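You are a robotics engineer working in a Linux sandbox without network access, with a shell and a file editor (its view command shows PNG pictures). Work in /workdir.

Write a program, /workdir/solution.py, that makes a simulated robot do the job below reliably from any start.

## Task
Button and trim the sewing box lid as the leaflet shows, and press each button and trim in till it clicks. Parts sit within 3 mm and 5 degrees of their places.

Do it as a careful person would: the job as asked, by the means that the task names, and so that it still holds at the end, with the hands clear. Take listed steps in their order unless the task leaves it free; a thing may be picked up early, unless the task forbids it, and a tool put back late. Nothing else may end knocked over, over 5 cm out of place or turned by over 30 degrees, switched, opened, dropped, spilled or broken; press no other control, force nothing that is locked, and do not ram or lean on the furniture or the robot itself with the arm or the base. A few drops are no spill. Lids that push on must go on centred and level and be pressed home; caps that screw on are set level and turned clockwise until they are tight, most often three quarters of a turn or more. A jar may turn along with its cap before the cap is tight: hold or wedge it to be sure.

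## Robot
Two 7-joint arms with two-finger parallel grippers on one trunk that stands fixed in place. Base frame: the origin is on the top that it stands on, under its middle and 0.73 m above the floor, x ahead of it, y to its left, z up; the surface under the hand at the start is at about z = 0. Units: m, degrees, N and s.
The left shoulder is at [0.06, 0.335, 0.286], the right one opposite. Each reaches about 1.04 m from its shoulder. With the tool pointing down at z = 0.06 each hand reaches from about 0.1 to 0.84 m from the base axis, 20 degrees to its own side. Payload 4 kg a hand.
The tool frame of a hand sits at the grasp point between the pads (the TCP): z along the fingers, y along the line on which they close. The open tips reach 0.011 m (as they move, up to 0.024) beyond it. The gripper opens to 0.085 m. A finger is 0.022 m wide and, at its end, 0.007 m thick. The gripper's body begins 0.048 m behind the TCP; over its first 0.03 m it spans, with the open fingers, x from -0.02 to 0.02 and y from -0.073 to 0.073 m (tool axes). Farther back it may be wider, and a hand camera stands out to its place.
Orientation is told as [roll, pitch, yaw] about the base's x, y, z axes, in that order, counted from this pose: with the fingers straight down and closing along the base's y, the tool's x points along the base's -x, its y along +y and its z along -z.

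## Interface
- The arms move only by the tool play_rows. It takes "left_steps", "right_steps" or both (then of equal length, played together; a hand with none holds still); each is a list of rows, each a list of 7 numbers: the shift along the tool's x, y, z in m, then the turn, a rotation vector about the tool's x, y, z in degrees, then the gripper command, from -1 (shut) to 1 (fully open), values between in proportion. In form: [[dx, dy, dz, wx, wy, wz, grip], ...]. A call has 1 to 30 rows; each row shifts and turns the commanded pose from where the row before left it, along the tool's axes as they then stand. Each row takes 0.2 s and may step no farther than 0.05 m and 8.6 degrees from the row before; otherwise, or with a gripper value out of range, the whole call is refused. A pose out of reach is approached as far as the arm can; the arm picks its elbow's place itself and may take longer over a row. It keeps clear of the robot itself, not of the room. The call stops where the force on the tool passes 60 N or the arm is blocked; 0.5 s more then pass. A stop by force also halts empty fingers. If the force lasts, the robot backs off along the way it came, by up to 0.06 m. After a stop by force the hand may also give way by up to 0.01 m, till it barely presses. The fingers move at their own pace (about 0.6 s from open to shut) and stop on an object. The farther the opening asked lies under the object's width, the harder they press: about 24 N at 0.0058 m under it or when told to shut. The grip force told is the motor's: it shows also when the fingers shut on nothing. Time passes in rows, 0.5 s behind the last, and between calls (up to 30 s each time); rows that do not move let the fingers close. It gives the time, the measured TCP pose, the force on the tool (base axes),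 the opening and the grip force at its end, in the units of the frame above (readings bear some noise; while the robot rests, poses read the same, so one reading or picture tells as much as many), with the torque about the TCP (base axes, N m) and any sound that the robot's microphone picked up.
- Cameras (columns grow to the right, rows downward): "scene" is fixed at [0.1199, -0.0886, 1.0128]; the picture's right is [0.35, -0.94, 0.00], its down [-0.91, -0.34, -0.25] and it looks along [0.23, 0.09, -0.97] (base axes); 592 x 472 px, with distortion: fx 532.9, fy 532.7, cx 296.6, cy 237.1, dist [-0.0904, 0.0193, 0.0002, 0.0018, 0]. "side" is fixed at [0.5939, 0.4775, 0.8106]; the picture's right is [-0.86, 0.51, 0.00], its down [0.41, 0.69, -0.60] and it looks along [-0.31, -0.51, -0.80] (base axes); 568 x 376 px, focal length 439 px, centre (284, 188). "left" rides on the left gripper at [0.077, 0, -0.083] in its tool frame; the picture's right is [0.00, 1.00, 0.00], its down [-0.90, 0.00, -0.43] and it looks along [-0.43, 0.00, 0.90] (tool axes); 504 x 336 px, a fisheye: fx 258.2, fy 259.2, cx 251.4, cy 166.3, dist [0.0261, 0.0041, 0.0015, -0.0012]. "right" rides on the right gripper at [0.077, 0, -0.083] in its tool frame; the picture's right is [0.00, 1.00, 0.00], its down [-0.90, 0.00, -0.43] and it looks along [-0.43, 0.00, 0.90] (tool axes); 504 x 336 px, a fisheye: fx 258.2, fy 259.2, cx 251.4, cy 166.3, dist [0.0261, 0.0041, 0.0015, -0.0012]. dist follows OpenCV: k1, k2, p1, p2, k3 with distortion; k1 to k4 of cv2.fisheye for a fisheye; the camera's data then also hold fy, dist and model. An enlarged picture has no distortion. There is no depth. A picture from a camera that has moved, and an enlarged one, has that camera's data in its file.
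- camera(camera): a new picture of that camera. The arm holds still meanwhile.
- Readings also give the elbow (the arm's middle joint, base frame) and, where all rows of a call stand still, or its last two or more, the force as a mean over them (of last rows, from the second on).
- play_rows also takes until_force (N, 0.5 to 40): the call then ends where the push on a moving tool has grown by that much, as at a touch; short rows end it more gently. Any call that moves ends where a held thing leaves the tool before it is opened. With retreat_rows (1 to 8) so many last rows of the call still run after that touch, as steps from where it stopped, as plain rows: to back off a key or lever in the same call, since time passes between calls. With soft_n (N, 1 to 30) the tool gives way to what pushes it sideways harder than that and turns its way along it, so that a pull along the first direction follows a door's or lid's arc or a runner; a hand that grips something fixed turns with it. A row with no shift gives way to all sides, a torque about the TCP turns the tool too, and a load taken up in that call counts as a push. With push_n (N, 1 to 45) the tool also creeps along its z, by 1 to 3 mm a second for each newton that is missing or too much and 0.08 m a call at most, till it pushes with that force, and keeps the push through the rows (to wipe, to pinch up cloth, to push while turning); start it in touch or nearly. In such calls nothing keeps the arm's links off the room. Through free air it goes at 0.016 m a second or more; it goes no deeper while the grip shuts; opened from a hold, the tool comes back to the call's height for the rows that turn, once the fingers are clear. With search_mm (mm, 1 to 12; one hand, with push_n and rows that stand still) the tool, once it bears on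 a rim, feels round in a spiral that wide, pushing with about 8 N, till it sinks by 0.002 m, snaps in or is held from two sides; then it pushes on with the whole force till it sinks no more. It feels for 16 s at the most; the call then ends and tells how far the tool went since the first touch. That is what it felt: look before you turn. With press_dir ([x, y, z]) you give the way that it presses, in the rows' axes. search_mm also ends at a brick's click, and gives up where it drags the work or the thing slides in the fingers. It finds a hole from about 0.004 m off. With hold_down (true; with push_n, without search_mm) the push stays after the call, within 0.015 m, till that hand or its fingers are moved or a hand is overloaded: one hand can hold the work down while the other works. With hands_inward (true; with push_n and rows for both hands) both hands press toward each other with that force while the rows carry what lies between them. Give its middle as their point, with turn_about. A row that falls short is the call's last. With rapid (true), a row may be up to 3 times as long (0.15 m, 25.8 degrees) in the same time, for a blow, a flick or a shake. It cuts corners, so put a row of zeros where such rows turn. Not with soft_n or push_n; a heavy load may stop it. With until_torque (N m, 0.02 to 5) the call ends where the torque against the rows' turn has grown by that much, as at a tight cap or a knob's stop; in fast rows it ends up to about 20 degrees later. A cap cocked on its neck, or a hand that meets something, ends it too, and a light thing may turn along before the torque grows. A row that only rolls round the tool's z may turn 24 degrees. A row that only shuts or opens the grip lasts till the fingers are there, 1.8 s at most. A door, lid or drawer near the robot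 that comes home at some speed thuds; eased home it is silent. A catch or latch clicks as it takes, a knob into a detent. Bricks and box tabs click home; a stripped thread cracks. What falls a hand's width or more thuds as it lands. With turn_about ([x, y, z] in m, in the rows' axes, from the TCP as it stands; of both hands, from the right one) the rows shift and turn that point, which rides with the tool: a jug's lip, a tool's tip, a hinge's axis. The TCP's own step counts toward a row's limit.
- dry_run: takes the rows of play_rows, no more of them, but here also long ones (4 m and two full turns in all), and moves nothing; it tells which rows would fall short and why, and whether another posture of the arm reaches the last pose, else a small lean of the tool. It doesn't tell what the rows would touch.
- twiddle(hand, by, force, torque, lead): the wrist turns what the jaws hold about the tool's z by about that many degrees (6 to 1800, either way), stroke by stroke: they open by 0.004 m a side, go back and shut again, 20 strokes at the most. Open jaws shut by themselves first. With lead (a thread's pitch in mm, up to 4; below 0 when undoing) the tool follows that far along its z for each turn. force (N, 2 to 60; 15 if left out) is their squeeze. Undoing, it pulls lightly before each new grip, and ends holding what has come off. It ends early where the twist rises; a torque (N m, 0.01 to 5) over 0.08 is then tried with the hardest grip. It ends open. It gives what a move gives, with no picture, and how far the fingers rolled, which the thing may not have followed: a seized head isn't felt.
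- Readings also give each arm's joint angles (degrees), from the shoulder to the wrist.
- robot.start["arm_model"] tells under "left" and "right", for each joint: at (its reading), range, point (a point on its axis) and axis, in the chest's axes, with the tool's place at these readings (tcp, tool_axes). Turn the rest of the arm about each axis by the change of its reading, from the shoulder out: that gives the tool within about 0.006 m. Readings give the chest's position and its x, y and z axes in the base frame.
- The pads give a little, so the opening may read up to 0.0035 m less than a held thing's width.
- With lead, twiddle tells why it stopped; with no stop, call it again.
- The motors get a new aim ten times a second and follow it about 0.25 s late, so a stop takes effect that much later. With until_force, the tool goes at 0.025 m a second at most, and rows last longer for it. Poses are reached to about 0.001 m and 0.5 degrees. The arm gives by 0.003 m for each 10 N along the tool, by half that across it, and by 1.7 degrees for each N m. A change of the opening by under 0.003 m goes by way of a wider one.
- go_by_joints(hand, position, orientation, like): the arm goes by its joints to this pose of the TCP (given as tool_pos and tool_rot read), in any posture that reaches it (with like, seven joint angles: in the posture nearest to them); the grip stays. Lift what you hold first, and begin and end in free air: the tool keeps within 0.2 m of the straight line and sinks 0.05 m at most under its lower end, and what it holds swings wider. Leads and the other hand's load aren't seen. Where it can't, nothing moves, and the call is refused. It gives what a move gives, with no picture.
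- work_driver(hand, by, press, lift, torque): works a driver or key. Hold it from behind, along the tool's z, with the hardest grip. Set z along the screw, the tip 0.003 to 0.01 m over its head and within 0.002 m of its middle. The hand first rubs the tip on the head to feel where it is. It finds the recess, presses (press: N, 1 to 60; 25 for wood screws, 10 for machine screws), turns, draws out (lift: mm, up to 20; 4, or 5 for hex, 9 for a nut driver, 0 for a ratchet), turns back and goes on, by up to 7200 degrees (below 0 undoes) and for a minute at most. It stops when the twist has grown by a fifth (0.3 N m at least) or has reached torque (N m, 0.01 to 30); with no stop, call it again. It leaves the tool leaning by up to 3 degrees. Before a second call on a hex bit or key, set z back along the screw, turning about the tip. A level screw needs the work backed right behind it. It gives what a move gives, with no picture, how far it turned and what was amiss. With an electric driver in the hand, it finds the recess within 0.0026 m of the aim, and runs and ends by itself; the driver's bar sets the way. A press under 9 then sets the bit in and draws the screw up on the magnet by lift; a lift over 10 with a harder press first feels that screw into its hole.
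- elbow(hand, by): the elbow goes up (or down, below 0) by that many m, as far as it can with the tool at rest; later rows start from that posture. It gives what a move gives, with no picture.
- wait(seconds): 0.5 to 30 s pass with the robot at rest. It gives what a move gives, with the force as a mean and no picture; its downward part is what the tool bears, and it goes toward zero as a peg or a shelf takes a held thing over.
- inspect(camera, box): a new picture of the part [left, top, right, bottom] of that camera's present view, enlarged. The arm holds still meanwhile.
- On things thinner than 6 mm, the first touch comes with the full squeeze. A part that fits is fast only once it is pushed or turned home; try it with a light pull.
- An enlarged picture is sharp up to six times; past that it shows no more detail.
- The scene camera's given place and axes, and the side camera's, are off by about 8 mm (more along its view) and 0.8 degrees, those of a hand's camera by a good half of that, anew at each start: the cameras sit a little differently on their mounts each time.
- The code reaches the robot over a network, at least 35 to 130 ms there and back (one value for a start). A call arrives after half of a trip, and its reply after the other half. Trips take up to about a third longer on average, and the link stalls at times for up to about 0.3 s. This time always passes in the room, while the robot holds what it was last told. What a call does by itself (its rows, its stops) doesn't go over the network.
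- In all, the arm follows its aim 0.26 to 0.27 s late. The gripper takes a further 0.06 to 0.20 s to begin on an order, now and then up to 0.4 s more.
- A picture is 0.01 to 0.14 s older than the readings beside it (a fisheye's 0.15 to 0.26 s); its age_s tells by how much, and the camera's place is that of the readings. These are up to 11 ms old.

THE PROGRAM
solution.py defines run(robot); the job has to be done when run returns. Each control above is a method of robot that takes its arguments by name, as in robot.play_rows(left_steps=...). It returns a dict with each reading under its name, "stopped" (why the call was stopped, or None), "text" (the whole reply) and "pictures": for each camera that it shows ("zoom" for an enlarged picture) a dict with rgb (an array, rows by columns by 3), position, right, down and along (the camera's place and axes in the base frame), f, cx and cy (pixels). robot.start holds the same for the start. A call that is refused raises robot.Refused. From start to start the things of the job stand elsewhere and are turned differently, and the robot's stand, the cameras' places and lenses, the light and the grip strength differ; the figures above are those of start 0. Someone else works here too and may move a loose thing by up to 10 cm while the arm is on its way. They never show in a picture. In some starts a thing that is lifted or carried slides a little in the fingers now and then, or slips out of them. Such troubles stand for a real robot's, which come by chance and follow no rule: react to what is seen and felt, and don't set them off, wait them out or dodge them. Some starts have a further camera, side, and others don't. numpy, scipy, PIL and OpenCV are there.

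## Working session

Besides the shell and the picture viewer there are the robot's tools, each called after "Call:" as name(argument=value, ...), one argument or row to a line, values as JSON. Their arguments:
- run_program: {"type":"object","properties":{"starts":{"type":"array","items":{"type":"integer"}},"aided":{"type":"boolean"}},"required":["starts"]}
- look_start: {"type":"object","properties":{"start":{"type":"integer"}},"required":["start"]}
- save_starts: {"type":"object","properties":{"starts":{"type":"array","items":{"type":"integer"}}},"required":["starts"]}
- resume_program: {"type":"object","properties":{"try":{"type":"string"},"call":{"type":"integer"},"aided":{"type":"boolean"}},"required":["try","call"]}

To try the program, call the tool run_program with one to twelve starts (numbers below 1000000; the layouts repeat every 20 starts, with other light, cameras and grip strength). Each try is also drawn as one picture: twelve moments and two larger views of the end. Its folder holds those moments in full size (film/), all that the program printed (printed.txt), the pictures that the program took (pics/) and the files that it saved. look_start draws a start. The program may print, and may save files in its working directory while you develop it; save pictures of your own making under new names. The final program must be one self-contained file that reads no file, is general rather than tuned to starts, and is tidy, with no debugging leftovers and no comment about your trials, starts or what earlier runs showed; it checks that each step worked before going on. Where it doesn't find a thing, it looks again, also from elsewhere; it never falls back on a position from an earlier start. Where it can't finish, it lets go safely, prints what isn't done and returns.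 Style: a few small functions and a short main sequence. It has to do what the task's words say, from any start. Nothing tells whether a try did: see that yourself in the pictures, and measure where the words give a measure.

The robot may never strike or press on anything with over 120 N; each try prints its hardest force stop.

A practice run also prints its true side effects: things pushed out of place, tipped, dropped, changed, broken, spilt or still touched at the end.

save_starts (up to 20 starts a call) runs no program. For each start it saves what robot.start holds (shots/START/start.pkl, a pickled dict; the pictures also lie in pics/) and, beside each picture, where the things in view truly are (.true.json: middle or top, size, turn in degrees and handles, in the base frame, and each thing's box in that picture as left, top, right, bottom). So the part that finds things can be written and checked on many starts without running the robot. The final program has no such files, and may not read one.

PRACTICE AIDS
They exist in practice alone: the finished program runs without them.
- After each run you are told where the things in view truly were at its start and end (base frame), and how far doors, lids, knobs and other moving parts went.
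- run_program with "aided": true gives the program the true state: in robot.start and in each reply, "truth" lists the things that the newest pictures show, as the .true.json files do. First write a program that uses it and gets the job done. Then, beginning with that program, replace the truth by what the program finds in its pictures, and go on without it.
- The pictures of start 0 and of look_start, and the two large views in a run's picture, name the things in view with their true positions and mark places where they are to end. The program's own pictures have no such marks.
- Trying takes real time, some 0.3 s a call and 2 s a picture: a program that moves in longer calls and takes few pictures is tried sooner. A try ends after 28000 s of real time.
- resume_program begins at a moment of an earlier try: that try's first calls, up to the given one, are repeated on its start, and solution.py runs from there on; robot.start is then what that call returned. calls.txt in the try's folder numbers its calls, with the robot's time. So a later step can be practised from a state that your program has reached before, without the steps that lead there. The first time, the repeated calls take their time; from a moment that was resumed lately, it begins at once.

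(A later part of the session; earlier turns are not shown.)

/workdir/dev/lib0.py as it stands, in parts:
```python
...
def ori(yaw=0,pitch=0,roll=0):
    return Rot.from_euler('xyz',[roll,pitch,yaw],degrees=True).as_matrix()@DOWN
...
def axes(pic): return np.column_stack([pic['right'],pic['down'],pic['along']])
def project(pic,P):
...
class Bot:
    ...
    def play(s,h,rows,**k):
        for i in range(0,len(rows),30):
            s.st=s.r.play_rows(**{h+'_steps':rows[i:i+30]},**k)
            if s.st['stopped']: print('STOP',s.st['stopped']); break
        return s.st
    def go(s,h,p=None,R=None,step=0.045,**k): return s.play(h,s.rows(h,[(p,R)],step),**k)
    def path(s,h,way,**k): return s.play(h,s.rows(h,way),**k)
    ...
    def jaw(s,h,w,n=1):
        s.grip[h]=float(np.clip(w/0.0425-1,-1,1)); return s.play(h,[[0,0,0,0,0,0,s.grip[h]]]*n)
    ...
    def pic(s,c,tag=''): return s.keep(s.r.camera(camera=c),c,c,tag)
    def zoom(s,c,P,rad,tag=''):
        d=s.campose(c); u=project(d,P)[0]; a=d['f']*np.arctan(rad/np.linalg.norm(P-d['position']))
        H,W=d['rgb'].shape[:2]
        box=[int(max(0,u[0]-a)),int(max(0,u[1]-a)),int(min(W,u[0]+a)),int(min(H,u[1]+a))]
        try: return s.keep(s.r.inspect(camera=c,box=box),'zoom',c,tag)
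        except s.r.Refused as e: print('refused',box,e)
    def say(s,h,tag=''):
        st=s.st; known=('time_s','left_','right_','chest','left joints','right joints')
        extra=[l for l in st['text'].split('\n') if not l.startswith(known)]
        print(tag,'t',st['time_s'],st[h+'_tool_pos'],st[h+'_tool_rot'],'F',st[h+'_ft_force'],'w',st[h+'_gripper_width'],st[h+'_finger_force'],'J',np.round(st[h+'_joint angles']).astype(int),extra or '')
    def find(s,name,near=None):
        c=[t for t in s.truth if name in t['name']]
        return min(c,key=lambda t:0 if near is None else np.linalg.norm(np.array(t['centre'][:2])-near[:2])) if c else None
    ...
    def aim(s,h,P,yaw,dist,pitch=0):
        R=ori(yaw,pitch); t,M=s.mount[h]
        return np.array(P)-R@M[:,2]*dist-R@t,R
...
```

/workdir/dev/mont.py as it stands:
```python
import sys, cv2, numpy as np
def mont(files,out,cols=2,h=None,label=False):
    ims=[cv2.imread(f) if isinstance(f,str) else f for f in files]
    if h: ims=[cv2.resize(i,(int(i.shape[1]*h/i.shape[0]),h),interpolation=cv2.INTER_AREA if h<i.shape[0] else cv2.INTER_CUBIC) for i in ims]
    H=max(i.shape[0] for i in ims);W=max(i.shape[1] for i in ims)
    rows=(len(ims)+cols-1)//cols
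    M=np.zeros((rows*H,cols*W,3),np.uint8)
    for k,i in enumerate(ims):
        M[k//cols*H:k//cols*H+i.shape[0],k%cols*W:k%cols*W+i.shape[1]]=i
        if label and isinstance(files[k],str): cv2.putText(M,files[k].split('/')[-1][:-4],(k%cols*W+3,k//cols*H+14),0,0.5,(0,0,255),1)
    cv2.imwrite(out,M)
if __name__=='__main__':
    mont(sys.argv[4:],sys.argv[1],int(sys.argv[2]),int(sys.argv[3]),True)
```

Call:
run_program(
  starts=[0],
  aided=true,
)

```text
start 0: the program ran to its end; ended at 47 s after 48 calls; force stops 0; side effects: none; picture: runs/003_start0/film.png
truly, at the start (base frame, m): tufted sewing box lid middle [0.335, -0.07, 0.019], turned 87.0 degrees; cream covered button middle [0.176, 0.203, 0.014], turned -100.0 degrees; yellow covered button middle [0.18, -0.1, 0.014], turned -174.0 degrees; cream covered button middle [0.439, 0.271, 0.014], turned -32.0 degrees; cream covered button middle [0.202, 0.174, 0.014], turned 15.0 degrees; yellow covered button middle [0.593, 0.163, 0.014], turned -102.0 degrees; cream covered button middle [0.499, 0.159, 0.014], turned -20.0 degrees; yellow covered button middle [0.483, 0.046, 0.014], turned 143.0 degrees; yellow covered button middle [0.383, 0.161, 0.02], turned -90.0 degrees; long nailhead trim middle [0.483, -0.121, 0.01], turned -89.0 degrees; long nailhead trim middle [0.378, -0.334, 0.017], turned 4.0 degrees; short nailhead trim middle [0.375, -0.294, 0.017], turned -86.0 degrees; short nailhead trim middle [0.451, -0.382, 0.014], turned 95.0 degrees; trim rest middle [0.376, -0.314, 0.008], turned -86.0 degrees; button block middle [0.356, 0.135, 0.01], turned -90.0 degrees; tufted lid leaflet middle [0.625, -0.09, 0.133], turned -90.0 degrees
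truly, at the end (base frame, m): tufted sewing box lid middle [0.335, -0.07, 0.019], turned 87.0 degrees; cream covered button middle [0.176, 0.203, 0.014], turned -100.0 degrees; yellow covered button middle [0.18, -0.1, 0.014], turned -174.0 degrees; cream covered button middle [0.439, 0.271, 0.014], turned -32.0 degrees; cream covered button middle [0.202, 0.174, 0.014], turned 15.0 degrees; yellow covered button middle [0.593, 0.163, 0.014], turned -102.0 degrees; cream covered button middle [0.499, 0.159, 0.014], turned -20.0 degrees; yellow covered button middle [0.483, 0.046, 0.014], turned 143.0 degrees; yellow covered button middle [0.383, 0.161, 0.02], turned -90.0 degrees; long nailhead trim middle [0.483, -0.121, 0.01], turned -89.0 degrees; long nailhead trim middle [0.378, -0.334, 0.017], turned 4.0 degrees; short nailhead trim middle [0.375, -0.294, 0.017], turned -86.0 degrees; short nailhead trim middle [0.451, -0.382, 0.014], turned 95.0 degrees; trim rest middle [0.376, -0.314, 0.008], turned -86.0 degrees; blue remnant middle [0.31, -0.51, 0.013], its own corners [[0.208, -0.428, 0.005], [0.234, -0.59, 0.001], [0.364, -0.6, 0.001], [0.371, -0.431, 0.001]], 38% lying open; tufted lid leaflet middle [0.625, -0.09, 0.133], turned -90.0 degrees
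0.3376, -0.0834, 0.1962] [0.5, 10.1, 90.1] F [0.1, 0.8, 0.3] w 0.0853 0.1 J [ 41  27 -16  94   1  51  35] 
every row is in reach
yaw180 [ 0.346  -0.0689  0.1951] t 12.2 [0.3464, -0.0684, 0.1947] [0.1, 10.5, 179.9] F [-0.2, 0.9, 0.0] w 0.0853 0.1 J [ 70  27  16  95   2  53 -58] 
every row is in reach
yaw270 [ 0.3339 -0.059   0.1951] t 15.3 [0.3337, -0.058, 0.1954] [0.0, 10.0, -90.2] F [0.5, 1.0, 0.5] w 0.0853 0.0 J [  80   37   38   82  -15   75 -132] 
 t 20.8 [0.3488, 0.2999, 0.2531] [0.3, 0.3, 90.0] F [0.2, 0.5, -1.0] w 0.0853 0.1 J [ 20   1  15 116  -1  63  85] 
every row is in reach
yaw0 [ 0.3244 -0.071   0.1962] t 23.5 [0.325, -0.0701, 0.1968] [-0.1, 10.3, 0.0] F [-0.6, -0.8, -0.3] w 0.0854 0.0 J [ -4  41 -72 101  31  72 104] 
every row is in reach
yaw90 [ 0.336  -0.0806  0.1962] t 26.6 [0.3361, -0.081, 0.1959] [-0.2, 9.9, 89.9] F [0.3, -0.3, -0.3] w 0.0854 0.1 J [  1  53 -88 102  52  90 170] 
right hand would fall short: row 1 (row 1: joint 6, 7 at its end (1 is at the shoulder); short by 0.012 m and 64.0 degrees; another posture of the arm reaches the last pose)
yaw180 [ 0.3456 -0.069   0.1962] t 28.9 [0.3364, -0.0789, 0.1961] [-0.1, 10.0, 115.0] F [0.1, -0.3, 0.4] w 0.0854 0.1 J [   8   75 -113  105   68  117  175] ['right hand out of reach, approached as far as the arm can: row 4 (row 4: joint 6, 7 at its end (1 is at the shoulder); short by 0.001 m and 5.0 degrees)']
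right hand would fall short: row 1 (row 1: joint 6, 7 at its end (1 is at the shoulder); short by 0.02 m and 155.0 degrees; another posture of the arm reaches the last pose)
yaw270 [ 0.334  -0.0594  0.1962] t 29.8 [0.3353, -0.0785, 0.195] [-0.6, 10.0, 115.9] F [0.2, -0.2, 0.6] w 0.0854 0.1 J [   8   75 -113  106   68  117  175] ['right hand out of reach, approached as far as the arm can: row 1 (row 1: joint 6, 7 at its end (1 is at the shoulder); short by 0.002 m and 7.0 degrees)']
 t 38.3 [0.3499, 0.1004, 0.3265] [0.5, -64.7, -90.4] F [0.3, -0.5, 0.8] w 0.0853 0.0 J [ 12  12  26 128 -67  83 -38] 
 t 39.9 [0.3345, -0.0811, 0.1943] [-0.6, 10.0, 116.4] F [-0.9, 0.7, 0.6] w 0.0854 0.0 J [   8   75 -113  107   68  117  176] 
 t 42.2 [0.3494, -0.2492, 0.1486] [-0.1, 0.0, 90.1] F [0.1, 0.3, -0.2] w 0.0854 0.0 J [ -29   79 -117  125   65  106  168] 
 t 44.3 [0.3499, -0.2505, 0.1501] [0.3, 0.1, 90.1] F [0.7, 0.7, 0.5] w 0.0351 0.1 J [ -29   79 -118  124   65  106  169] 
 t 46.3 [0.3508, -0.2502, 0.1488] [-0.1, -0.1, 89.8] F [0.1, -0.2, -0.1] w 0.0 17.9 J [ -29   79 -117  125   65  106  168]
```

```bash
cd /workdir; d=$(ls -d runs/* | tail -1); ls $d $d/pics | tr '\n' ' '; cat $d/printed.txt
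```

```text
runs/003_start0: calls.txt film film.png log.pkl pics printed.txt solution.py  runs/003_start0/pics: 000_left.json 000_left.png 000_right.json 000_right.png 000_scene.json 000_scene.png 000_side.json 000_side.png 005_zoom.json 005_zoom.png 006_zoom.json 006_zoom.png 007_left.json 007_left.png 010_zoom.json 010_zoom.png 014_zoom.json 014_zoom.png 017_zoom.json 017_zoom.png 022_zoom.json 022_zoom.png 026_zoom.json 026_zoom.png 029_zoom.json 029_zoom.png 032_zoom.json 032_zoom.png 039_zoom.json 039_zoom.png 040_zoom.json 040_zoom.png 044_zoom.json 044_zoom.png 045_zoom.json 045_zoom.png 048_zoom.json 048_zoom.png 049_zoom.json 049_zoom.png 052_zoom.json 052_zoom.png 053_zoom.json 053_zoom.png 054_scene.json 054_scene.png <class 'list'> 16
 t 2.5 [0.3503, -0.5, 0.2505] [0.0, -0.1, 0.0] F [0.3, 0.4, -0.2] w 0.0854 0.2 J [ -86   47 -102  108   46   86  155] 
every row is in reach
yaw0 [ 0.324  -0.0711  0.1951] t 5.1 [0.3225, -0.07, 0.1935] [0.1, 9.8, 0.2] F [-0.3, 1.0, 0.0] w 0.0853 0.1 J [ 30  38 -38  83  14  71 112] 
every row is in reach
yaw90 [ 0.3361 -0.081   0.1951] t 9.1 [0.3376, -0.0834, 0.1962] [0.5, 10.1, 90.1] F [0.1, 0.8, 0.3] w 0.0853 0.1 J [ 41  27 -16  94   1  51  35] 
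every row is in reach
yaw180 [ 0.346  -0.0689  0.1951] t 12.2 [0.3464, -0.0684, 0.1947] [0.1, 10.5, 179.9] F [-0.2, 0.9, 0.0] w 0.0853 0.1 J [ 70  27  16  95   2  53 -58] 
every row is in reach
yaw270 [ 0.3339 -0.059   0.1951] t 15.3 [0.3337, -0.058, 0.1954] [0.0, 10.0, -90.2] F [0.5, 1.0, 0.5] w 0.0853 0.0 J [  80   37   38   82  -15   75 -132] 
 t 20.8 [0.3488, 0.2999, 0.2531] [0.3, 0.3, 90.0] F [0.2, 0.5, -1.0] w 0.0853 0.1 J [ 20   1  15 116  -1  63  85] 
every row is in reach
yaw0 [ 0.3244 -0.071   0.1962] t 23.5 [0.325, -0.0701, 0.1968] [-0.1, 10.3, 0.0] F [-0.6, -0.8, -0.3] w 0.0854 0.0 J [ -4  41 -72 101  31  72 104] 
every row is in reach
yaw90 [ 0.336  -0.0806  0.1962] t 26.6 [0.3361, -0.081, 0.1959] [-0.2, 9.9, 89.9] F [0.3, -0.3, -0.3] w 0.0854 0.1 J [  1  53 -88 102  52  90 170] 
right hand would fall short: row 1 (row 1: joint 6, 7 at its end (1 is at the shoulder); short by 0.012 m and 64.0 degrees; another posture of the arm reaches the last pose)
yaw180 [ 0.3456 -0.069   0.1962] t 28.9 [0.3364, -0.0789, 0.1961] [-0.1, 10.0, 115.0] F [0.1, -0.3, 0.4] w 0.0854 0.1 J [   8   75 -113  105   68  117  175] ['right hand out of reach, approached as far as the arm can: row 4 (row 4: joint 6, 7 at its end (1 is at the shoulder); short by 0.001 m and 5.0 degrees)']
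right hand would fall short: row 1 (row 1: joint 6, 7 at its end (1 is at the shoulder); short by 0.02 m and 155.0 degrees; another posture of the arm reaches the last pose)
yaw270 [ 0.334  -0.0594  0.1962] t 29.8 [0.3353, -0.0785, 0.195] [-0.6, 10.0, 115.9] F [0.2, -0.2, 0.6] w 0.0854 0.1 J [   8   75 -113  106   68  117  175] ['right hand out of reach, approached as far as the arm can: row 1 (row 1: joint 6, 7 at its end (1 is at the shoulder); short by 0.002 m and 7.0 degrees)']
 t 38.3 [0.3499, 0.1004, 0.3265] [0.5, -64.7, -90.4] F [0.3, -0.5, 0.8] w 0.0853 0.0 J [ 12  12  26 128 -67  83 -38] 
 t 39.9 [0.3345, -0.0811, 0.1943] [-0.6, 10.0, 116.4] F [-0.9, 0.7, 0.6] w 0.0854 0.0 J [   8   75 -113  107   68  117  176] 
 t 42.2 [0.3494, -0.2492, 0.1486] [-0.1, 0.0, 90.1] F [0.1, 0.3, -0.2] w 0.0854 0.0 J [ -29   79 -117  125   65  106  168] 
 t 44.3 [0.3499, -0.2505, 0.1501] [0.3, 0.1, 90.1] F [0.7, 0.7, 0.5] w 0.0351 0.1 J [ -29   79 -118  124   65  106  169] 
 t 46.3 [0.3508, -0.2502, 0.1488] [-0.1, -0.1, 89.8] F [0.1, -0.2, -0.1] w 0.0 17.9 J [ -29   79 -117  125   65  106  168] 
```

```bash
cd /workdir; d=runs/003_start0/pics; python3 dev/mont.py dev/a.png 4 0 $d/005_zoom.png $d/014_zoom.png $d/039_zoom.png $d/044_zoom.png $d/045_zoom.png $d/049_zoom.png $d/053_zoom.png $d/054_scene.png
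```

```text
(no output)
```

View /workdir/dev/a.png

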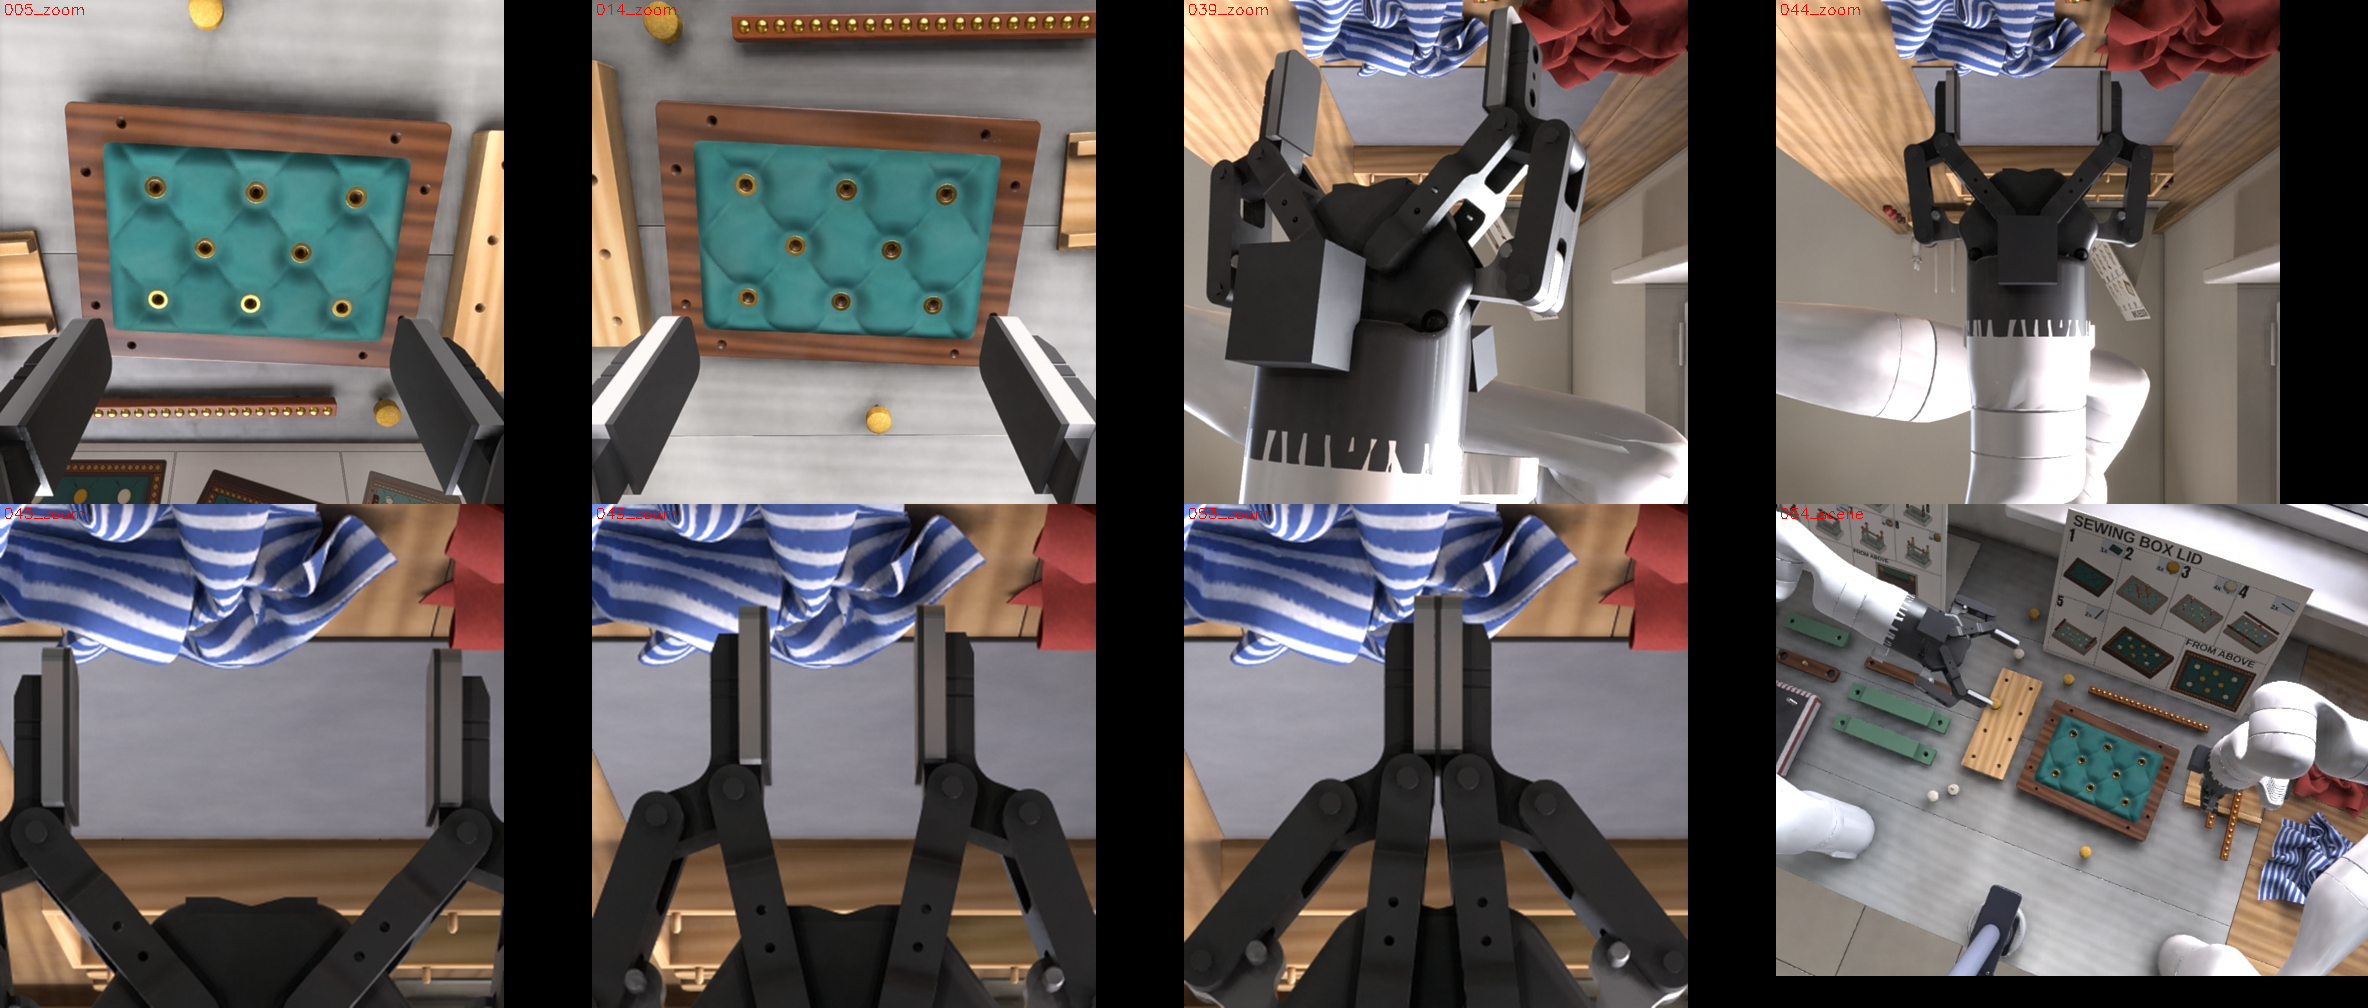

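```bash
cd /workdir; cat > dev/ba.py <<'E'
import sys; sys.path.insert(0,'dev')
from lib0 import *
from scipy import ndimage as ni
from scipy.optimize import least_squares
L=pickle.load(open('runs/003_start0/log.pkl','rb'))
def hit(pic,u,z):
    d=np.column_stack([(u[:,0]-pic['cx'])/pic['f'],(u[:,1]-pic['cy'])/pic['f'],np.ones(len(u))])@axes(pic).T
    return pic['position']+d*((z-pic['position'][2])/d[:,2])[:,None]
V=[p for p in L if p['tag']=='lid' and 'model' not in p]
c=np.array([0.335,-0.07,0]);Rl=Rot.from_euler('z',87,degrees=True).as_matrix()
E=np.array([(x,y,0.03) for x in(-.07,0,.07) for y in(-.042,.042)]+[(-.035,0,.03),(.035,0,.03)]+[(x,y,.024) for x in(-.09,.09) for y in(-.082,.082)]+[(x,y,.024) for x in(-.117,.117) for y in(-.05,.05)])
obs=[]
for i,p in enumerate(V):
    im=p['rgb'].astype(float); t=(im[...,1]-im[...,0])/(im[...,1]+im[...,0]+10)
    m=t>0.1
    lab,n=ni.label(m); big=lab==np.argmax(np.bincount(lab.ravel())[1:])+1
    h=ni.binary_fill_holes(big)&~big; lab,n=ni.label(h)
    u=np.array([ni.center_of_mass(lab==k)[::-1] for k in range(1,n+1) if (lab==k).sum()>100])
    pr=project(p,E@Rl.T+c); off=u.mean(0)-pr[:8].mean(0)
    for k in range(8):
        j=np.argmin(np.linalg.norm(u-pr[k]-off,axis=1)); obs.append((i,k,u[j]))
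    g=ni.gaussian_filter(im[...,0],1.5)
    for k in range(8,16):
        x,y=np.round(pr[k]+off).astype(int); w=g[y-9:y+10,x-9:x+10]
        dy,dx=np.unravel_index(np.argmin(w),w.shape); x+=dx-9;y+=dy-9
        w=im[y-8:y+9,x-8:x+9,0]; bg=np.median(np.r_[w[0],w[-1],w[:,0],w[:,-1]]); 
        mm=w<0.62*bg
        if mm[0].any() or mm[-1].any() or mm[:,0].any() or mm[:,-1].any(): continue
        obs.append((i,k,np.array(ni.center_of_mass(mm)[::-1])+[x-8,y-8]))
    print(i,p['cam'],len(u),off,p['f'],p['cx'],p['cy'],p['position'])
def corr(p,m):
    A=axes(p); d=dict(p); B=A@Rot.from_rotvec(m[3:6]).as_matrix()
    d.update(position=p['position']+A@m[:3],right=B[:,0],down=B[:,1],along=B[:,2],f=p['f']*(1+m[6]),cx=p['cx']-.5,cy=p['cy']-.5); return d
for ff in (0,1):
  def res(x):
    P=x[14:].reshape(16,3); x=x.copy(); x[6]*=ff;x[13]*=ff
    W=[corr(p,x[:7] if p['cam']=='left' else x[7:14]) for p in V]
    return np.concatenate([(project(W[i],P[k])[0]-u)*(1 if k<8 else .3) for i,k,u in obs])
  r=least_squares(res,np.r_[np.zeros(14),(E@Rl.T+c).ravel()],x_scale=0.001)
  x=r.x; print('rms',r.fun.std()); 
  for m in (x[:7],x[7:14]): print(m[:3]*1000,np.degrees(m[3:6]),m[6])
  P=x[14:].reshape(16,3); cc=P[:8].mean(0); a=np.arctan2(*(P[4]+P[5]-P[0]-P[1])[1::-1]); print(cc,np.degrees(a))
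  print((((P-[cc[0],cc[1],0])@Rot.from_euler('z',a).as_matrix())*1000).round(1).T)
  rr=r.fun.reshape(-1,2); ii=np.array([o[0] for o in obs]); print([rr[ii==i].mean(0).round(2) for i in range(len(V))])
for p in V:
    st=p['state'];h=p['cam'];r=st[h+'_tool_rot'];R=ori(r[2],r[1],r[0]); print(h,R.T@(p['position']-st[h+'_tool_pos']),R.T@p['along'],R.T@p['right'])
print(V[0]['truth'][0])
E
python3 dev/ba.py
```

```text
0 left 8 [-1.45   -2.0912] 357.1 255.9 250.3 [ 0.2614 -0.07    0.2888]
1 left 8 [-1.485  -2.1027] 357.1 255.9 250.3 [ 0.2614 -0.07    0.2888]
2 left 8 [-3.9743 -1.7327] 363.0 252.6 248.0 [ 0.3386 -0.144   0.2914]
3 left 8 [-4.3953 -4.1917] 359.3 252.7 248.1 [ 0.4073 -0.0679  0.2905]
4 left 8 [-1.6966 -4.9625] 360.5 252.7 251.3 [0.3348 0.0038 0.2908]
5 right 8 [-0.1876  3.8877] 360.0 254.8 252.5 [ 0.2644 -0.0697  0.2913]
6 right 8 [-1.9148  5.0042] 358.5 251.6 252.5 [ 0.3359 -0.1425  0.2899]
7 right 8 [-2.6653  4.2712] 357.1 260.3 256.8 [ 0.3628 -0.1346  0.29  ]
8 right 8 [-2.5465  4.3595] 355.1 259.1 257.9 [ 0.3614 -0.1338  0.2892]
scipy/ndimage/_measurements.py:1550: RuntimeWarning: invalid value encountered in scalar divide
  results = [sum_labels(input * grids[dir].astype(float), labels, index) / normalizer
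Traceback (most recent call last):
  File "/workdir/dev/ba.py", line 39, in <module>
    r=least_squares(res,np.r_[np.zeros(14),(E@Rl.T+c).ravel()],x_scale=0.001)
ValueError: Residuals are not finite in the initial point.
```

```bash
cd /workdir; sed -i 's/if mm\[0\].any()/if mm.sum()<12 or mm[0].any()/; s/^    print(i,p\[.cam.\].*$//' dev/ba.py; python3 dev/ba.py
```

```text
rms 0.15514601959344235
[-0.2273  3.3547  7.1744] [ 0.084   0.4316 -0.666 ] 3.0061389084888273
[  0.134   -2.6328 -12.981 ] [-0.18    0.0846 -0.9429] -15.427873723985202
[ 0.3357 -0.0689  0.034 ] 88.0669942547369
[[ -69.5  -69.5    0.     0.    69.4   69.6  -34.7   34.7  -91.5  -91.5   91.3   91.4 -117.4 -117.5  117.   117.2]
 [ -41.7   41.7  -41.7   41.7  -41.7   41.7    0.    -0.   -82.8   81.8  -83.    81.6  -50.1   49.1  -50.5   48.8]
 [  33.8   33.8   34.    34.    34.2   34.1   34.    34.3   31.4   31.5   31.7   31.2   31.2   31.2   31.7   31.5]]
[array([ 0.01, -0.07]), array([ 0.03, -0.06]), array([ 0.1 , -0.04]), array([0.  , 0.07]), array([-0.12,  0.1 ]), array([0.24, 0.18]), array([-0.2 , -0.11]), array([ 0.05, -0.  ]), array([-0.06, -0.06])]
rms 0.15436405123423919
[-0.2961  2.8906  4.9765] [-0.0041  0.4419 -0.7032] 0.010090809267258137
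[  0.0925  -3.3536 -16.8104] [-0.3115  0.0898 -0.9794] 0.01539986946333823
[ 0.3357 -0.0689  0.0338] 88.1111131825491
[[ -69.5  -69.5    0.     0.    69.4   69.6  -34.7   34.7  -91.6  -91.5   91.2   91.4 -117.4 -117.5  117.   117.2]
 [ -41.7   41.7  -41.7   41.7  -41.7   41.7    0.    -0.   -82.9   81.8  -83.    81.5  -50.1   49.1  -50.5   48.8]
 [  33.5   33.4   33.8   33.8   34.    33.8   33.7   34.1   31.    31.1   31.4   30.7   30.7   30.8   31.3   31.1]]
[array([ 0.01, -0.07]), array([ 0.02, -0.07]), array([ 0.1 , -0.04]), array([0.01, 0.06]), array([-0.11,  0.11]), array([0.24, 0.17]), array([-0.2 , -0.11]), array([ 0.05, -0.  ]), array([-0.06, -0.05])]
left [ 0.0764  0.0004 -0.0835] [-0.4288  0.002   0.9034] [ 0.0025  1.     -0.001 ]
left [ 0.0764  0.0004 -0.0835] [-0.4289  0.0019  0.9034] [ 0.0025  1.     -0.001 ]
left [ 0.0764 -0.0002 -0.0831] [-0.4318  0.0008  0.902 ] [ 0.0012  1.     -0.0002]
left [ 0.0773 -0.0005 -0.0831] [-0.43   -0.0015  0.9028] [0.0012 1.     0.0023]
left [ 0.0774  0.0009 -0.0832] [-0.4281 -0.0008  0.9037] [0.0019 1.     0.0018]
right [ 0.0765  0.0003 -0.0821] [-0.4303  0.0024  0.9026] [ 0.0027  1.     -0.0014]
right [ 0.0767 -0.0002 -0.082 ] [-0.4326  0.002   0.9017] [ 0.003   1.     -0.0008]
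right [ 0.077  -0.0005 -0.0818] [-0.4327  0.0005  0.9016] [0.0019 0.9999 0.0003]
right [ 0.0766 -0.0002 -0.0822] [-0.4317  0.0006  0.902 ] [0.0023 1.     0.0005]
{'name': 'tufted sewing box lid', 'centre': [0.335, -0.07, 0.019], 'size': [0.26, 0.19, 0.037], 'yaw': 87.0, 'tilt': 0, 'foot_top_z': [0.0, 0.037]}
```

```bash
cd /workdir; cat > dev/e2.py <<'E'
def fine(b,h,p,R):
    b.go(h,p,R); b.go(h,p,R)
def main(b):
    lid=np.array(b.find('sewing box lid')['centre']); lid[2]=0.03
    b.go('right',[0.35,-0.5,0.25],ori(0))
    for h,sg in (('left',1),('right',-1)):
        for yaw,off,d,pt in ((0,[0,0.08,0],0.3,0),(0,[0,-0.08,0],0.25,25),(90,[0.0,0,0],0.32,-10),(180,[0,0.06,0],0.22,20),(180,[0,-0.06,0],0.3,0)):
            p,R=b.aim(h,lid+off,yaw*sg,d,pt)
            b.go(h,p,R); b.say(h,f'{p}')
            b.st=b.r.wait(seconds=0.5); b.say(h,'   ')
            if yaw==90: b.st=b.r.wait(seconds=1); b.say(h,'   ')
            b.zoom(h,lid,0.18,'lid')
        b.path(h,[([0.35,0,0.2],ori(179*sg)),([0.35,0.4*sg,0.25],ori(90*sg))]); b.say(h)
    h='left'
    B=np.array([0.483,0.046,0.02])
    b.grip[h]=0.04/0.0425-1
    fine(b,h,[0.483,0.046,0.09],ori(0)); b.say(h)
    b.zoom(h,B,0.03,'btn')
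    b.go(h,[0.483,0.046,0.04],ori(0)); b.say(h)
    b.zoom(h,B,0.03,'btn')
    b.jaw(h,0); b.say(h)
    b.zoom(h,B,0.03,'btn')
    b.path(h,[([0.483,0.046,0.15],None),([0.35,0,0.2],None)]); b.say(h)
    P=np.array([0.35,0,0.175])
    b.zoom(h,P,0.03,'held')
    p,R=b.aim('right',P,90,0.17,-64.5)
    b.path('right',[([0.35,-0.35,0.25],ori(0)),([0.35,-0.3,0.25],ori(90,-40)),(p,R)]); b.say('right')
    b.st=b.r.wait(seconds=0.5)
    b.zoom('right',P,0.025,'side')
    b.go(h,None,ori(90)); b.st=b.r.wait(seconds=0.5)
    b.zoom('right',P,0.025,'side')
    Rl=Rot.from_euler('z',87,degrees=True).as_matrix()
    H=lid+Rl@[0.035,0,0]+[0.0005,0.0005,0]
    fine(b,h,[H[0],H[1],0.09],ori(0)); b.say(h)
    b.zoom(h,H+[0,0,0.015],0.04,'hole')
    b.go(h,[H[0],H[1],0.04],None,step=0.003,until_force=4); b.say(h,'touch')
    b.zoom(h,H+[0,0,0.01],0.04,'hole')
    b.play(h,[[0,0,0,0,0,0,-1]]*5,push_n=25,search_mm=4); b.say(h,'push')
    b.zoom(h,H+[0,0,0.01],0.04,'hole')
    b.jaw(h,0.04); b.say(h)
    b.go(h,[H[0],H[1],0.09]); b.jaw(h,0)
    b.zoom(h,H+[0,0,0.01],0.04,'hole')
    b.go(h,[H[0],H[1],0.04],None,step=0.003,until_force=4); b.say(h,'touch')
    for i in range(8):
        b.play(h,[[0,0,0.0015,0,0,0,-1]]); b.say(h,'push')
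    b.go(h,[H[0],H[1],0.09])
    for name,q in (('pad',lid),('frame',lid+Rl@[0,0.083,0]),('table',np.array([0.2,0.02,0]))):
        b.go(h,[q[0],q[1],0.09],ori(0))
        b.go(h,[q[0],q[1],0.015],None,step=0.003,until_force=3); b.say(h,name)
        b.go(h,[q[0],q[1],0.1])
E
cat dev/lib0.py dev/e2.py > solution.py
```

```text
(no output)
```

Call:
run_program(
  starts=[0],
  aided=true,
)

```text
start 0: the program ran to its end; ended at 115 s after 81 calls; force stops 0; side effects: none; picture: runs/004_start0/film.png
truly, at the start (base frame, m): tufted sewing box lid middle [0.335, -0.07, 0.019], turned 87.0 degrees; cream covered button middle [0.176, 0.203, 0.014], turned -100.0 degrees; yellow covered button middle [0.18, -0.1, 0.014], turned -174.0 degrees; cream covered button middle [0.439, 0.271, 0.014], turned -32.0 degrees; cream covered button middle [0.202, 0.174, 0.014], turned 15.0 degrees; yellow covered button middle [0.593, 0.163, 0.014], turned -102.0 degrees; cream covered button middle [0.499, 0.159, 0.014], turned -20.0 degrees; yellow covered button middle [0.483, 0.046, 0.014], turned 143.0 degrees; yellow covered button middle [0.383, 0.161, 0.02], turned -90.0 degrees; long nailhead trim middle [0.483, -0.121, 0.01], turned -89.0 degrees; long nailhead trim middle [0.378, -0.334, 0.017], turned 4.0 degrees; short nailhead trim middle [0.375, -0.294, 0.017], turned -86.0 degrees; short nailhead trim middle [0.451, -0.382, 0.014], turned 95.0 degrees; trim rest middle [0.376, -0.314, 0.008], turned -86.0 degrees; button block middle [0.356, 0.135, 0.01], turned -90.0 degrees; tufted lid leaflet middle [0.625, -0.09, 0.133], turned -90.0 degrees
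truly, at the end (base frame, m): tufted sewing box lid middle [0.335, -0.065, 0.019], turned 87.0 degrees; cream covered button middle [0.176, 0.203, 0.014], turned -100.0 degrees; yellow covered button middle [0.18, -0.1, 0.014], turned -174.0 degrees; cream covered button middle [0.439, 0.271, 0.014], turned -32.0 degrees; cream covered button middle [0.202, 0.174, 0.014], turned 15.0 degrees; yellow covered button middle [0.593, 0.163, 0.014], turned -102.0 degrees; cream covered button middle [0.499, 0.159, 0.014], turned -20.0 degrees; yellow covered button middle [0.336, -0.03, 0.028], turned -172.0 degrees; yellow covered button middle [0.383, 0.161, 0.02], turned -90.0 degrees; long nailhead trim middle [0.483, -0.121, 0.01], turned -89.0 degrees; long nailhead trim middle [0.378, -0.334, 0.017], turned 4.0 degrees; short nailhead trim middle [0.375, -0.294, 0.017], turned -86.0 degrees; short nailhead trim middle [0.451, -0.382, 0.014], turned 95.0 degrees; button block middle [0.356, 0.135, 0.01], turned -90.0 degrees; trim rest middle [0.376, -0.314, 0.008], turned -86.0 degrees; blue remnant middle [0.31, -0.51, 0.013], its own corners [[0.208, -0.428, 0.005], [0.234, -0.59, 0.001], [0.364, -0.6, 0.001], [0.371, -0.431, 0.001]], 38% lying open
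02  39  47  94] ['heard: snap', "stopped in row 11 (left hand): the force on the tool changed by as much as was asked; the commanded pose now lies on the row's line, as far along as the tool got"]
push t 91.3 [0.3373, -0.0344, 0.065] [0.0, -0.5, -0.1] F [0.6, -1.4, 0.6] w 0.0 19.4 J [ 28  45 -40 102  39  47  94] 
push t 92.1 [0.3373, -0.0344, 0.065] [0.0, -0.5, -0.1] F [-0.1, 0.9, 4.5] w 0.0 19.9 J [ 28  45 -40 102  39  47  94] 
push t 92.8 [0.3373, -0.0345, 0.065] [0.0, -0.4, -0.2] F [-0.5, 0.9, 7.0] w 0.0 19.6 J [ 28  45 -40 102  39  47  94] 
push t 93.6 [0.3373, -0.0344, 0.0646] [0.0, -0.4, -0.2] F [-2.5, 2.0, 8.1] w 0.0 18.8 J [ 28  45 -40 102  39  47  94] 
push t 94.4 [0.3373, -0.0344, 0.0646] [0.0, -0.4, -0.2] F [-3.5, 2.7, 13.5] w 0.0 19.4 J [ 28  45 -40 102  39  47  94] 
push t 95.2 [0.3373, -0.0344, 0.0646] [0.1, -0.5, -0.2] F [-2.4, 3.6, 17.7] w 0.0 18.9 J [ 28  45 -40 102  39  47  94] 
push t 95.9 [0.3372, -0.0344, 0.0645] [0.1, -0.6, -0.2] F [-2.4, 5.0, 19.7] w 0.0 19.4 J [ 28  45 -40 102  39  47  93] 
push t 96.7 [0.3373, -0.0345, 0.0645] [0.3, -0.6, -0.1] F [-5.0, 6.7, 23.5] w 0.0 19.1 J [ 28  45 -40 102  39  47  93] 
STOP stopped in row 12 (left hand): the force on the tool changed by as much as was asked; the commanded pose now lies on the row's line, as far along as the tool got
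pad t 101.2 [0.3351, -0.0701, 0.0605] [-0.2, 0.0, -0.1] F [-0.8, -0.6, 1.8] w 0.0 19.5 J [ 31  48 -40  96  38  50  93] ["stopped in row 12 (left hand): the force on the tool changed by as much as was asked; the commanded pose now lies on the row's line, as far along as the tool got"]
STOP stopped in row 16 (left hand): the force on the tool changed by as much as was asked; the commanded pose now lies on the row's line, as far along as the tool got
frame t 106.6 [0.253, -0.0667, 0.0499] [0.3, 0.2, 0.0] F [-0.7, 0.6, 1.4] w 0.0 19.3 J [ 39  45 -38 105  39  44  81] ["stopped in row 16 (left hand): the force on the tool changed by as much as was asked; the commanded pose now lies on the row's line, as far along as the tool got"]
STOP stopped in row 24 (left hand): the force on the tool changed by as much as was asked; the commanded pose now lies on the row's line, as far along as the tool got
table t 114.1 [0.198, 0.0202, 0.0239] [0.0, 0.1, 0.1] F [0.0, 0.7, 1.8] w 0.0 19.3 J [ 43  40 -32 126  47  27  68] ["stopped in row 24 (left hand): the force on the tool changed by as much as was asked; the commanded pose now lies on the row's line, as far along as the tool got"]
```

```bash
cd /workdir; d=$(ls -d runs/* | tail -1); echo $d; head -n -11 $d/printed.txt | sed 's/F \[.*w 0.085.*J/J/'; python3 dev/mont.py dev/a.png 5 400 $(ls $d/pics/*zoom.png | tail -10)
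```

```text
runs/004_start0
[0.2826 0.0088 0.2177] t 4.3 [0.2819, 0.011, 0.2165] [0.1, 0.0, 0.0] J [ 25  22 -41 104  16  61 108] 
    t 5.3 [0.2819, 0.0108, 0.2174] [0.0, 0.0, 0.0] J [ 25  22 -41 104  16  61 109] 
[ 0.3672 -0.1511  0.1723] t 7.0 [0.3661, -0.1522, 0.1732] [0.0, 25.2, 0.0] J [ 35  60 -39  47  11  93 118] 
    t 8.1 [0.3666, -0.1524, 0.1735] [-0.1, 25.0, 0.0] J [ 35  60 -39  47  11  93 118] 
[ 0.3363 -0.1658  0.2221] t 11.1 [0.3383, -0.1679, 0.2213] [-0.1, -10.1, 90.2] J [ 59  48 -10  51  12  91  22] 
    t 12.2 [0.3385, -0.1678, 0.2208] [-0.1, -10.2, 90.1] J [ 59  48 -10  52  12  91  22] 
    t 13.7 [0.3385, -0.1678, 0.2209] [-0.1, -10.2, 90.1] J [ 59  48 -10  52  12  91  22] 
[ 0.3125 -0.009   0.1447] t 16.8 [0.312, -0.0075, 0.1444] [0.4, 20.1, 180.0] J [ 84  23  24 118  16  32 -76] 
    t 17.8 [0.3121, -0.0077, 0.1442] [0.4, 20.0, 180.0] J [ 84  23  23 118  16  32 -76] 
[ 0.3874 -0.1288  0.2177] t 19.5 [0.3877, -0.1302, 0.2174] [-0.5, 0.0, 180.0] J [ 60  39  10  67  -6  75 -50] 
    t 20.5 [0.3875, -0.1302, 0.2176] [-0.4, 0.1, 180.0] J [ 60  39  10  67  -6  75 -50] 
 t 24.6 [0.3498, 0.4022, 0.2481] [0.1, 0.4, 90.2] J [-36   4 -23 114   1  62 102] 
[0.2828 0.0089 0.219 ] t 27.6 [0.2836, 0.0106, 0.2203] [-0.3, 0.0, 0.0] J [ 15  33 -65  99  32  69  92] 
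    t 28.7 [0.2836, 0.0101, 0.2212] [0.1, 0.2, -0.1] J [ 14  33 -65  99  32  69  92] 
[ 0.3679 -0.1509  0.1733] t 30.3 [0.3654, -0.1533, 0.1715] [0.3, 25.3, 0.2] J [-15  51 -66  94  26  82 123] 
    t 31.3 [0.3653, -0.1532, 0.1715] [-0.1, 25.0, 0.2] J [-14  50 -66  94  27  82 122] 
[0.3339 0.0258 0.2233] t 34.5 [0.3366, 0.0269, 0.2229] [0.0, -9.8, -90.2] J [ 35  34 -34  83  23  78  17] 
    t 35.5 [0.3364, 0.0269, 0.2228] [0.0, -9.8, -90.2] J [ 35  34 -34  83  23  78  17] 
    t 37.1 [0.3364, 0.0269, 0.2229] [0.0, -9.8, -90.2] J [ 35  34 -34  83  23  78  17] 
[ 0.3119 -0.0092  0.1458] t 40.1 [0.3119, -0.0079, 0.1467] [-0.2, 20.1, 179.9] J [ 68  21   3 119  31  35 -90] 
    t 41.2 [0.3118, -0.0079, 0.1464] [0.0, 20.1, -179.9] J [ 68  21   3 119  31  35 -90] 
[ 0.3872 -0.1289  0.219 ] t 43.6 [0.3864, -0.1285, 0.2163] [-0.2, -0.1, -179.7] J [ 28  16  -4 106   1  58 -32] 
    t 44.7 [0.3866, -0.1284, 0.2166] [-0.2, -0.1, -179.8] J [ 28  16  -4 105   1  58 -32] 
 t 48.6 [0.3497, -0.4028, 0.2539] [0.1, -0.1, -90.0] J [-76  10 -70 113  10  64  92] 
 t 52.5 [0.4828, 0.0464, 0.0906] [0.0, -0.4, 0.3] F [-0.3, 0.3, -1.1] w 0.0406 0.1 J [ 11  47 -39  90  35  55 118] 
 t 53.5 [0.4821, 0.047, 0.0396] [0.3, 0.2, -0.2] F [0.5, -1.1, -0.3] w 0.0406 0.1 J [ 12  52 -36  92  38  50 116] 
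 t 54.8 [0.4818, 0.047, 0.0393] [0.3, 0.2, -0.2] F [0.3, 0.0, -0.6] w 0.0216 23.8 J [ 13  52 -36  92  38  50 116] 
 t 56.8 [0.3493, -0.0004, 0.202] [0.3, 0.1, -0.3] F [-0.6, 1.0, -0.6] w 0.0216 24.0 J [ 18  32 -47  95  25  64 108] 
 t 64.0 [0.3518, -0.2662, 0.228] [1.3, -42.7, 86.2] J [ -40  107 -160  123   59  113  175] 
 t 72.9 [0.3371, -0.0358, 0.0906] [0.2, -0.1, -0.3] F [-0.1, -0.7, 0.8] w 0.0216 24.0 J [ 27  43 -42 100  36  51  96] 
STOP stopped in row 12 (left hand): the force on the tool changed by as much as was asked; the commanded pose now lies on the row's line, as far along as the tool got
touch t 75.9 [0.3366, -0.0349, 0.0622] [-0.1, -0.1, -0.4] F [-1.4, -1.9, 0.4] w 0.0216 23.7 J [ 28  46 -40 102  39  47  94] ["stopped in row 12 (left hand): the force on the tool changed by as much as was asked; the commanded pose now lies on the row's line, as far along as the tool got"]
STOP stopped in row 5 (left hand): it sank and bears again, or is held from two sides; the commanded pose is now the measured one
push t 78.5 [0.3362, -0.0345, 0.0534] [-0.1, -0.4, -0.1] F [-1.0, 0.3, 0.9] w 0.0216 23.6 J [ 28  46 -39 103  40  45  93] ['the left tool went since the first touch: [-0.0005, 0.0006, -0.008]', 'stopped in row 5 (left hand): it sank and bears again, or is held from two sides; the commanded pose is now the measured one']
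 t 84.9 [0.3363, -0.0346, 0.0527] [0.1, -0.2, -0.1] F [-0.3, 1.1, -7.7] w 0.0405 0.0 J [ 28  46 -39 102  39  46  93] 
STOP stopped in row 11 (left hand): the force on the tool changed by as much as was asked; the commanded pose now lies on the row's line, as far along as the tool got
touch t 90.5 [0.337, -0.0342, 0.0655] [0.0, -0.4, -0.1] F [0.1, -0.9, 0.2] w 0.0 19.3 J [ 28  45 -40 102  39  47  94] ['heard: snap', "stopped in row 11 (left hand): the force on the tool changed by as much as was asked; the commanded pose now lies on the row's line, as far along as the tool got"]
push t 91.3 [0.3373, -0.0344, 0.065] [0.0, -0.5, -0.1] F [0.6, -1.4, 0.6] w 0.0 19.4 J [ 28  45 -40 102  39  47  94] 
push t 92.1 [0.3373, -0.0344, 0.065] [0.0, -0.5, -0.1] F [-0.1, 0.9, 4.5] w 0.0 19.9 J [ 28  45 -40 102  39  47  94] 
push t 92.8 [0.3373, -0.0345, 0.065] [0.0, -0.4, -0.2] F [-0.5, 0.9, 7.0] w 0.0 19.6 J [ 28  45 -40 102  39  47  94] 
```

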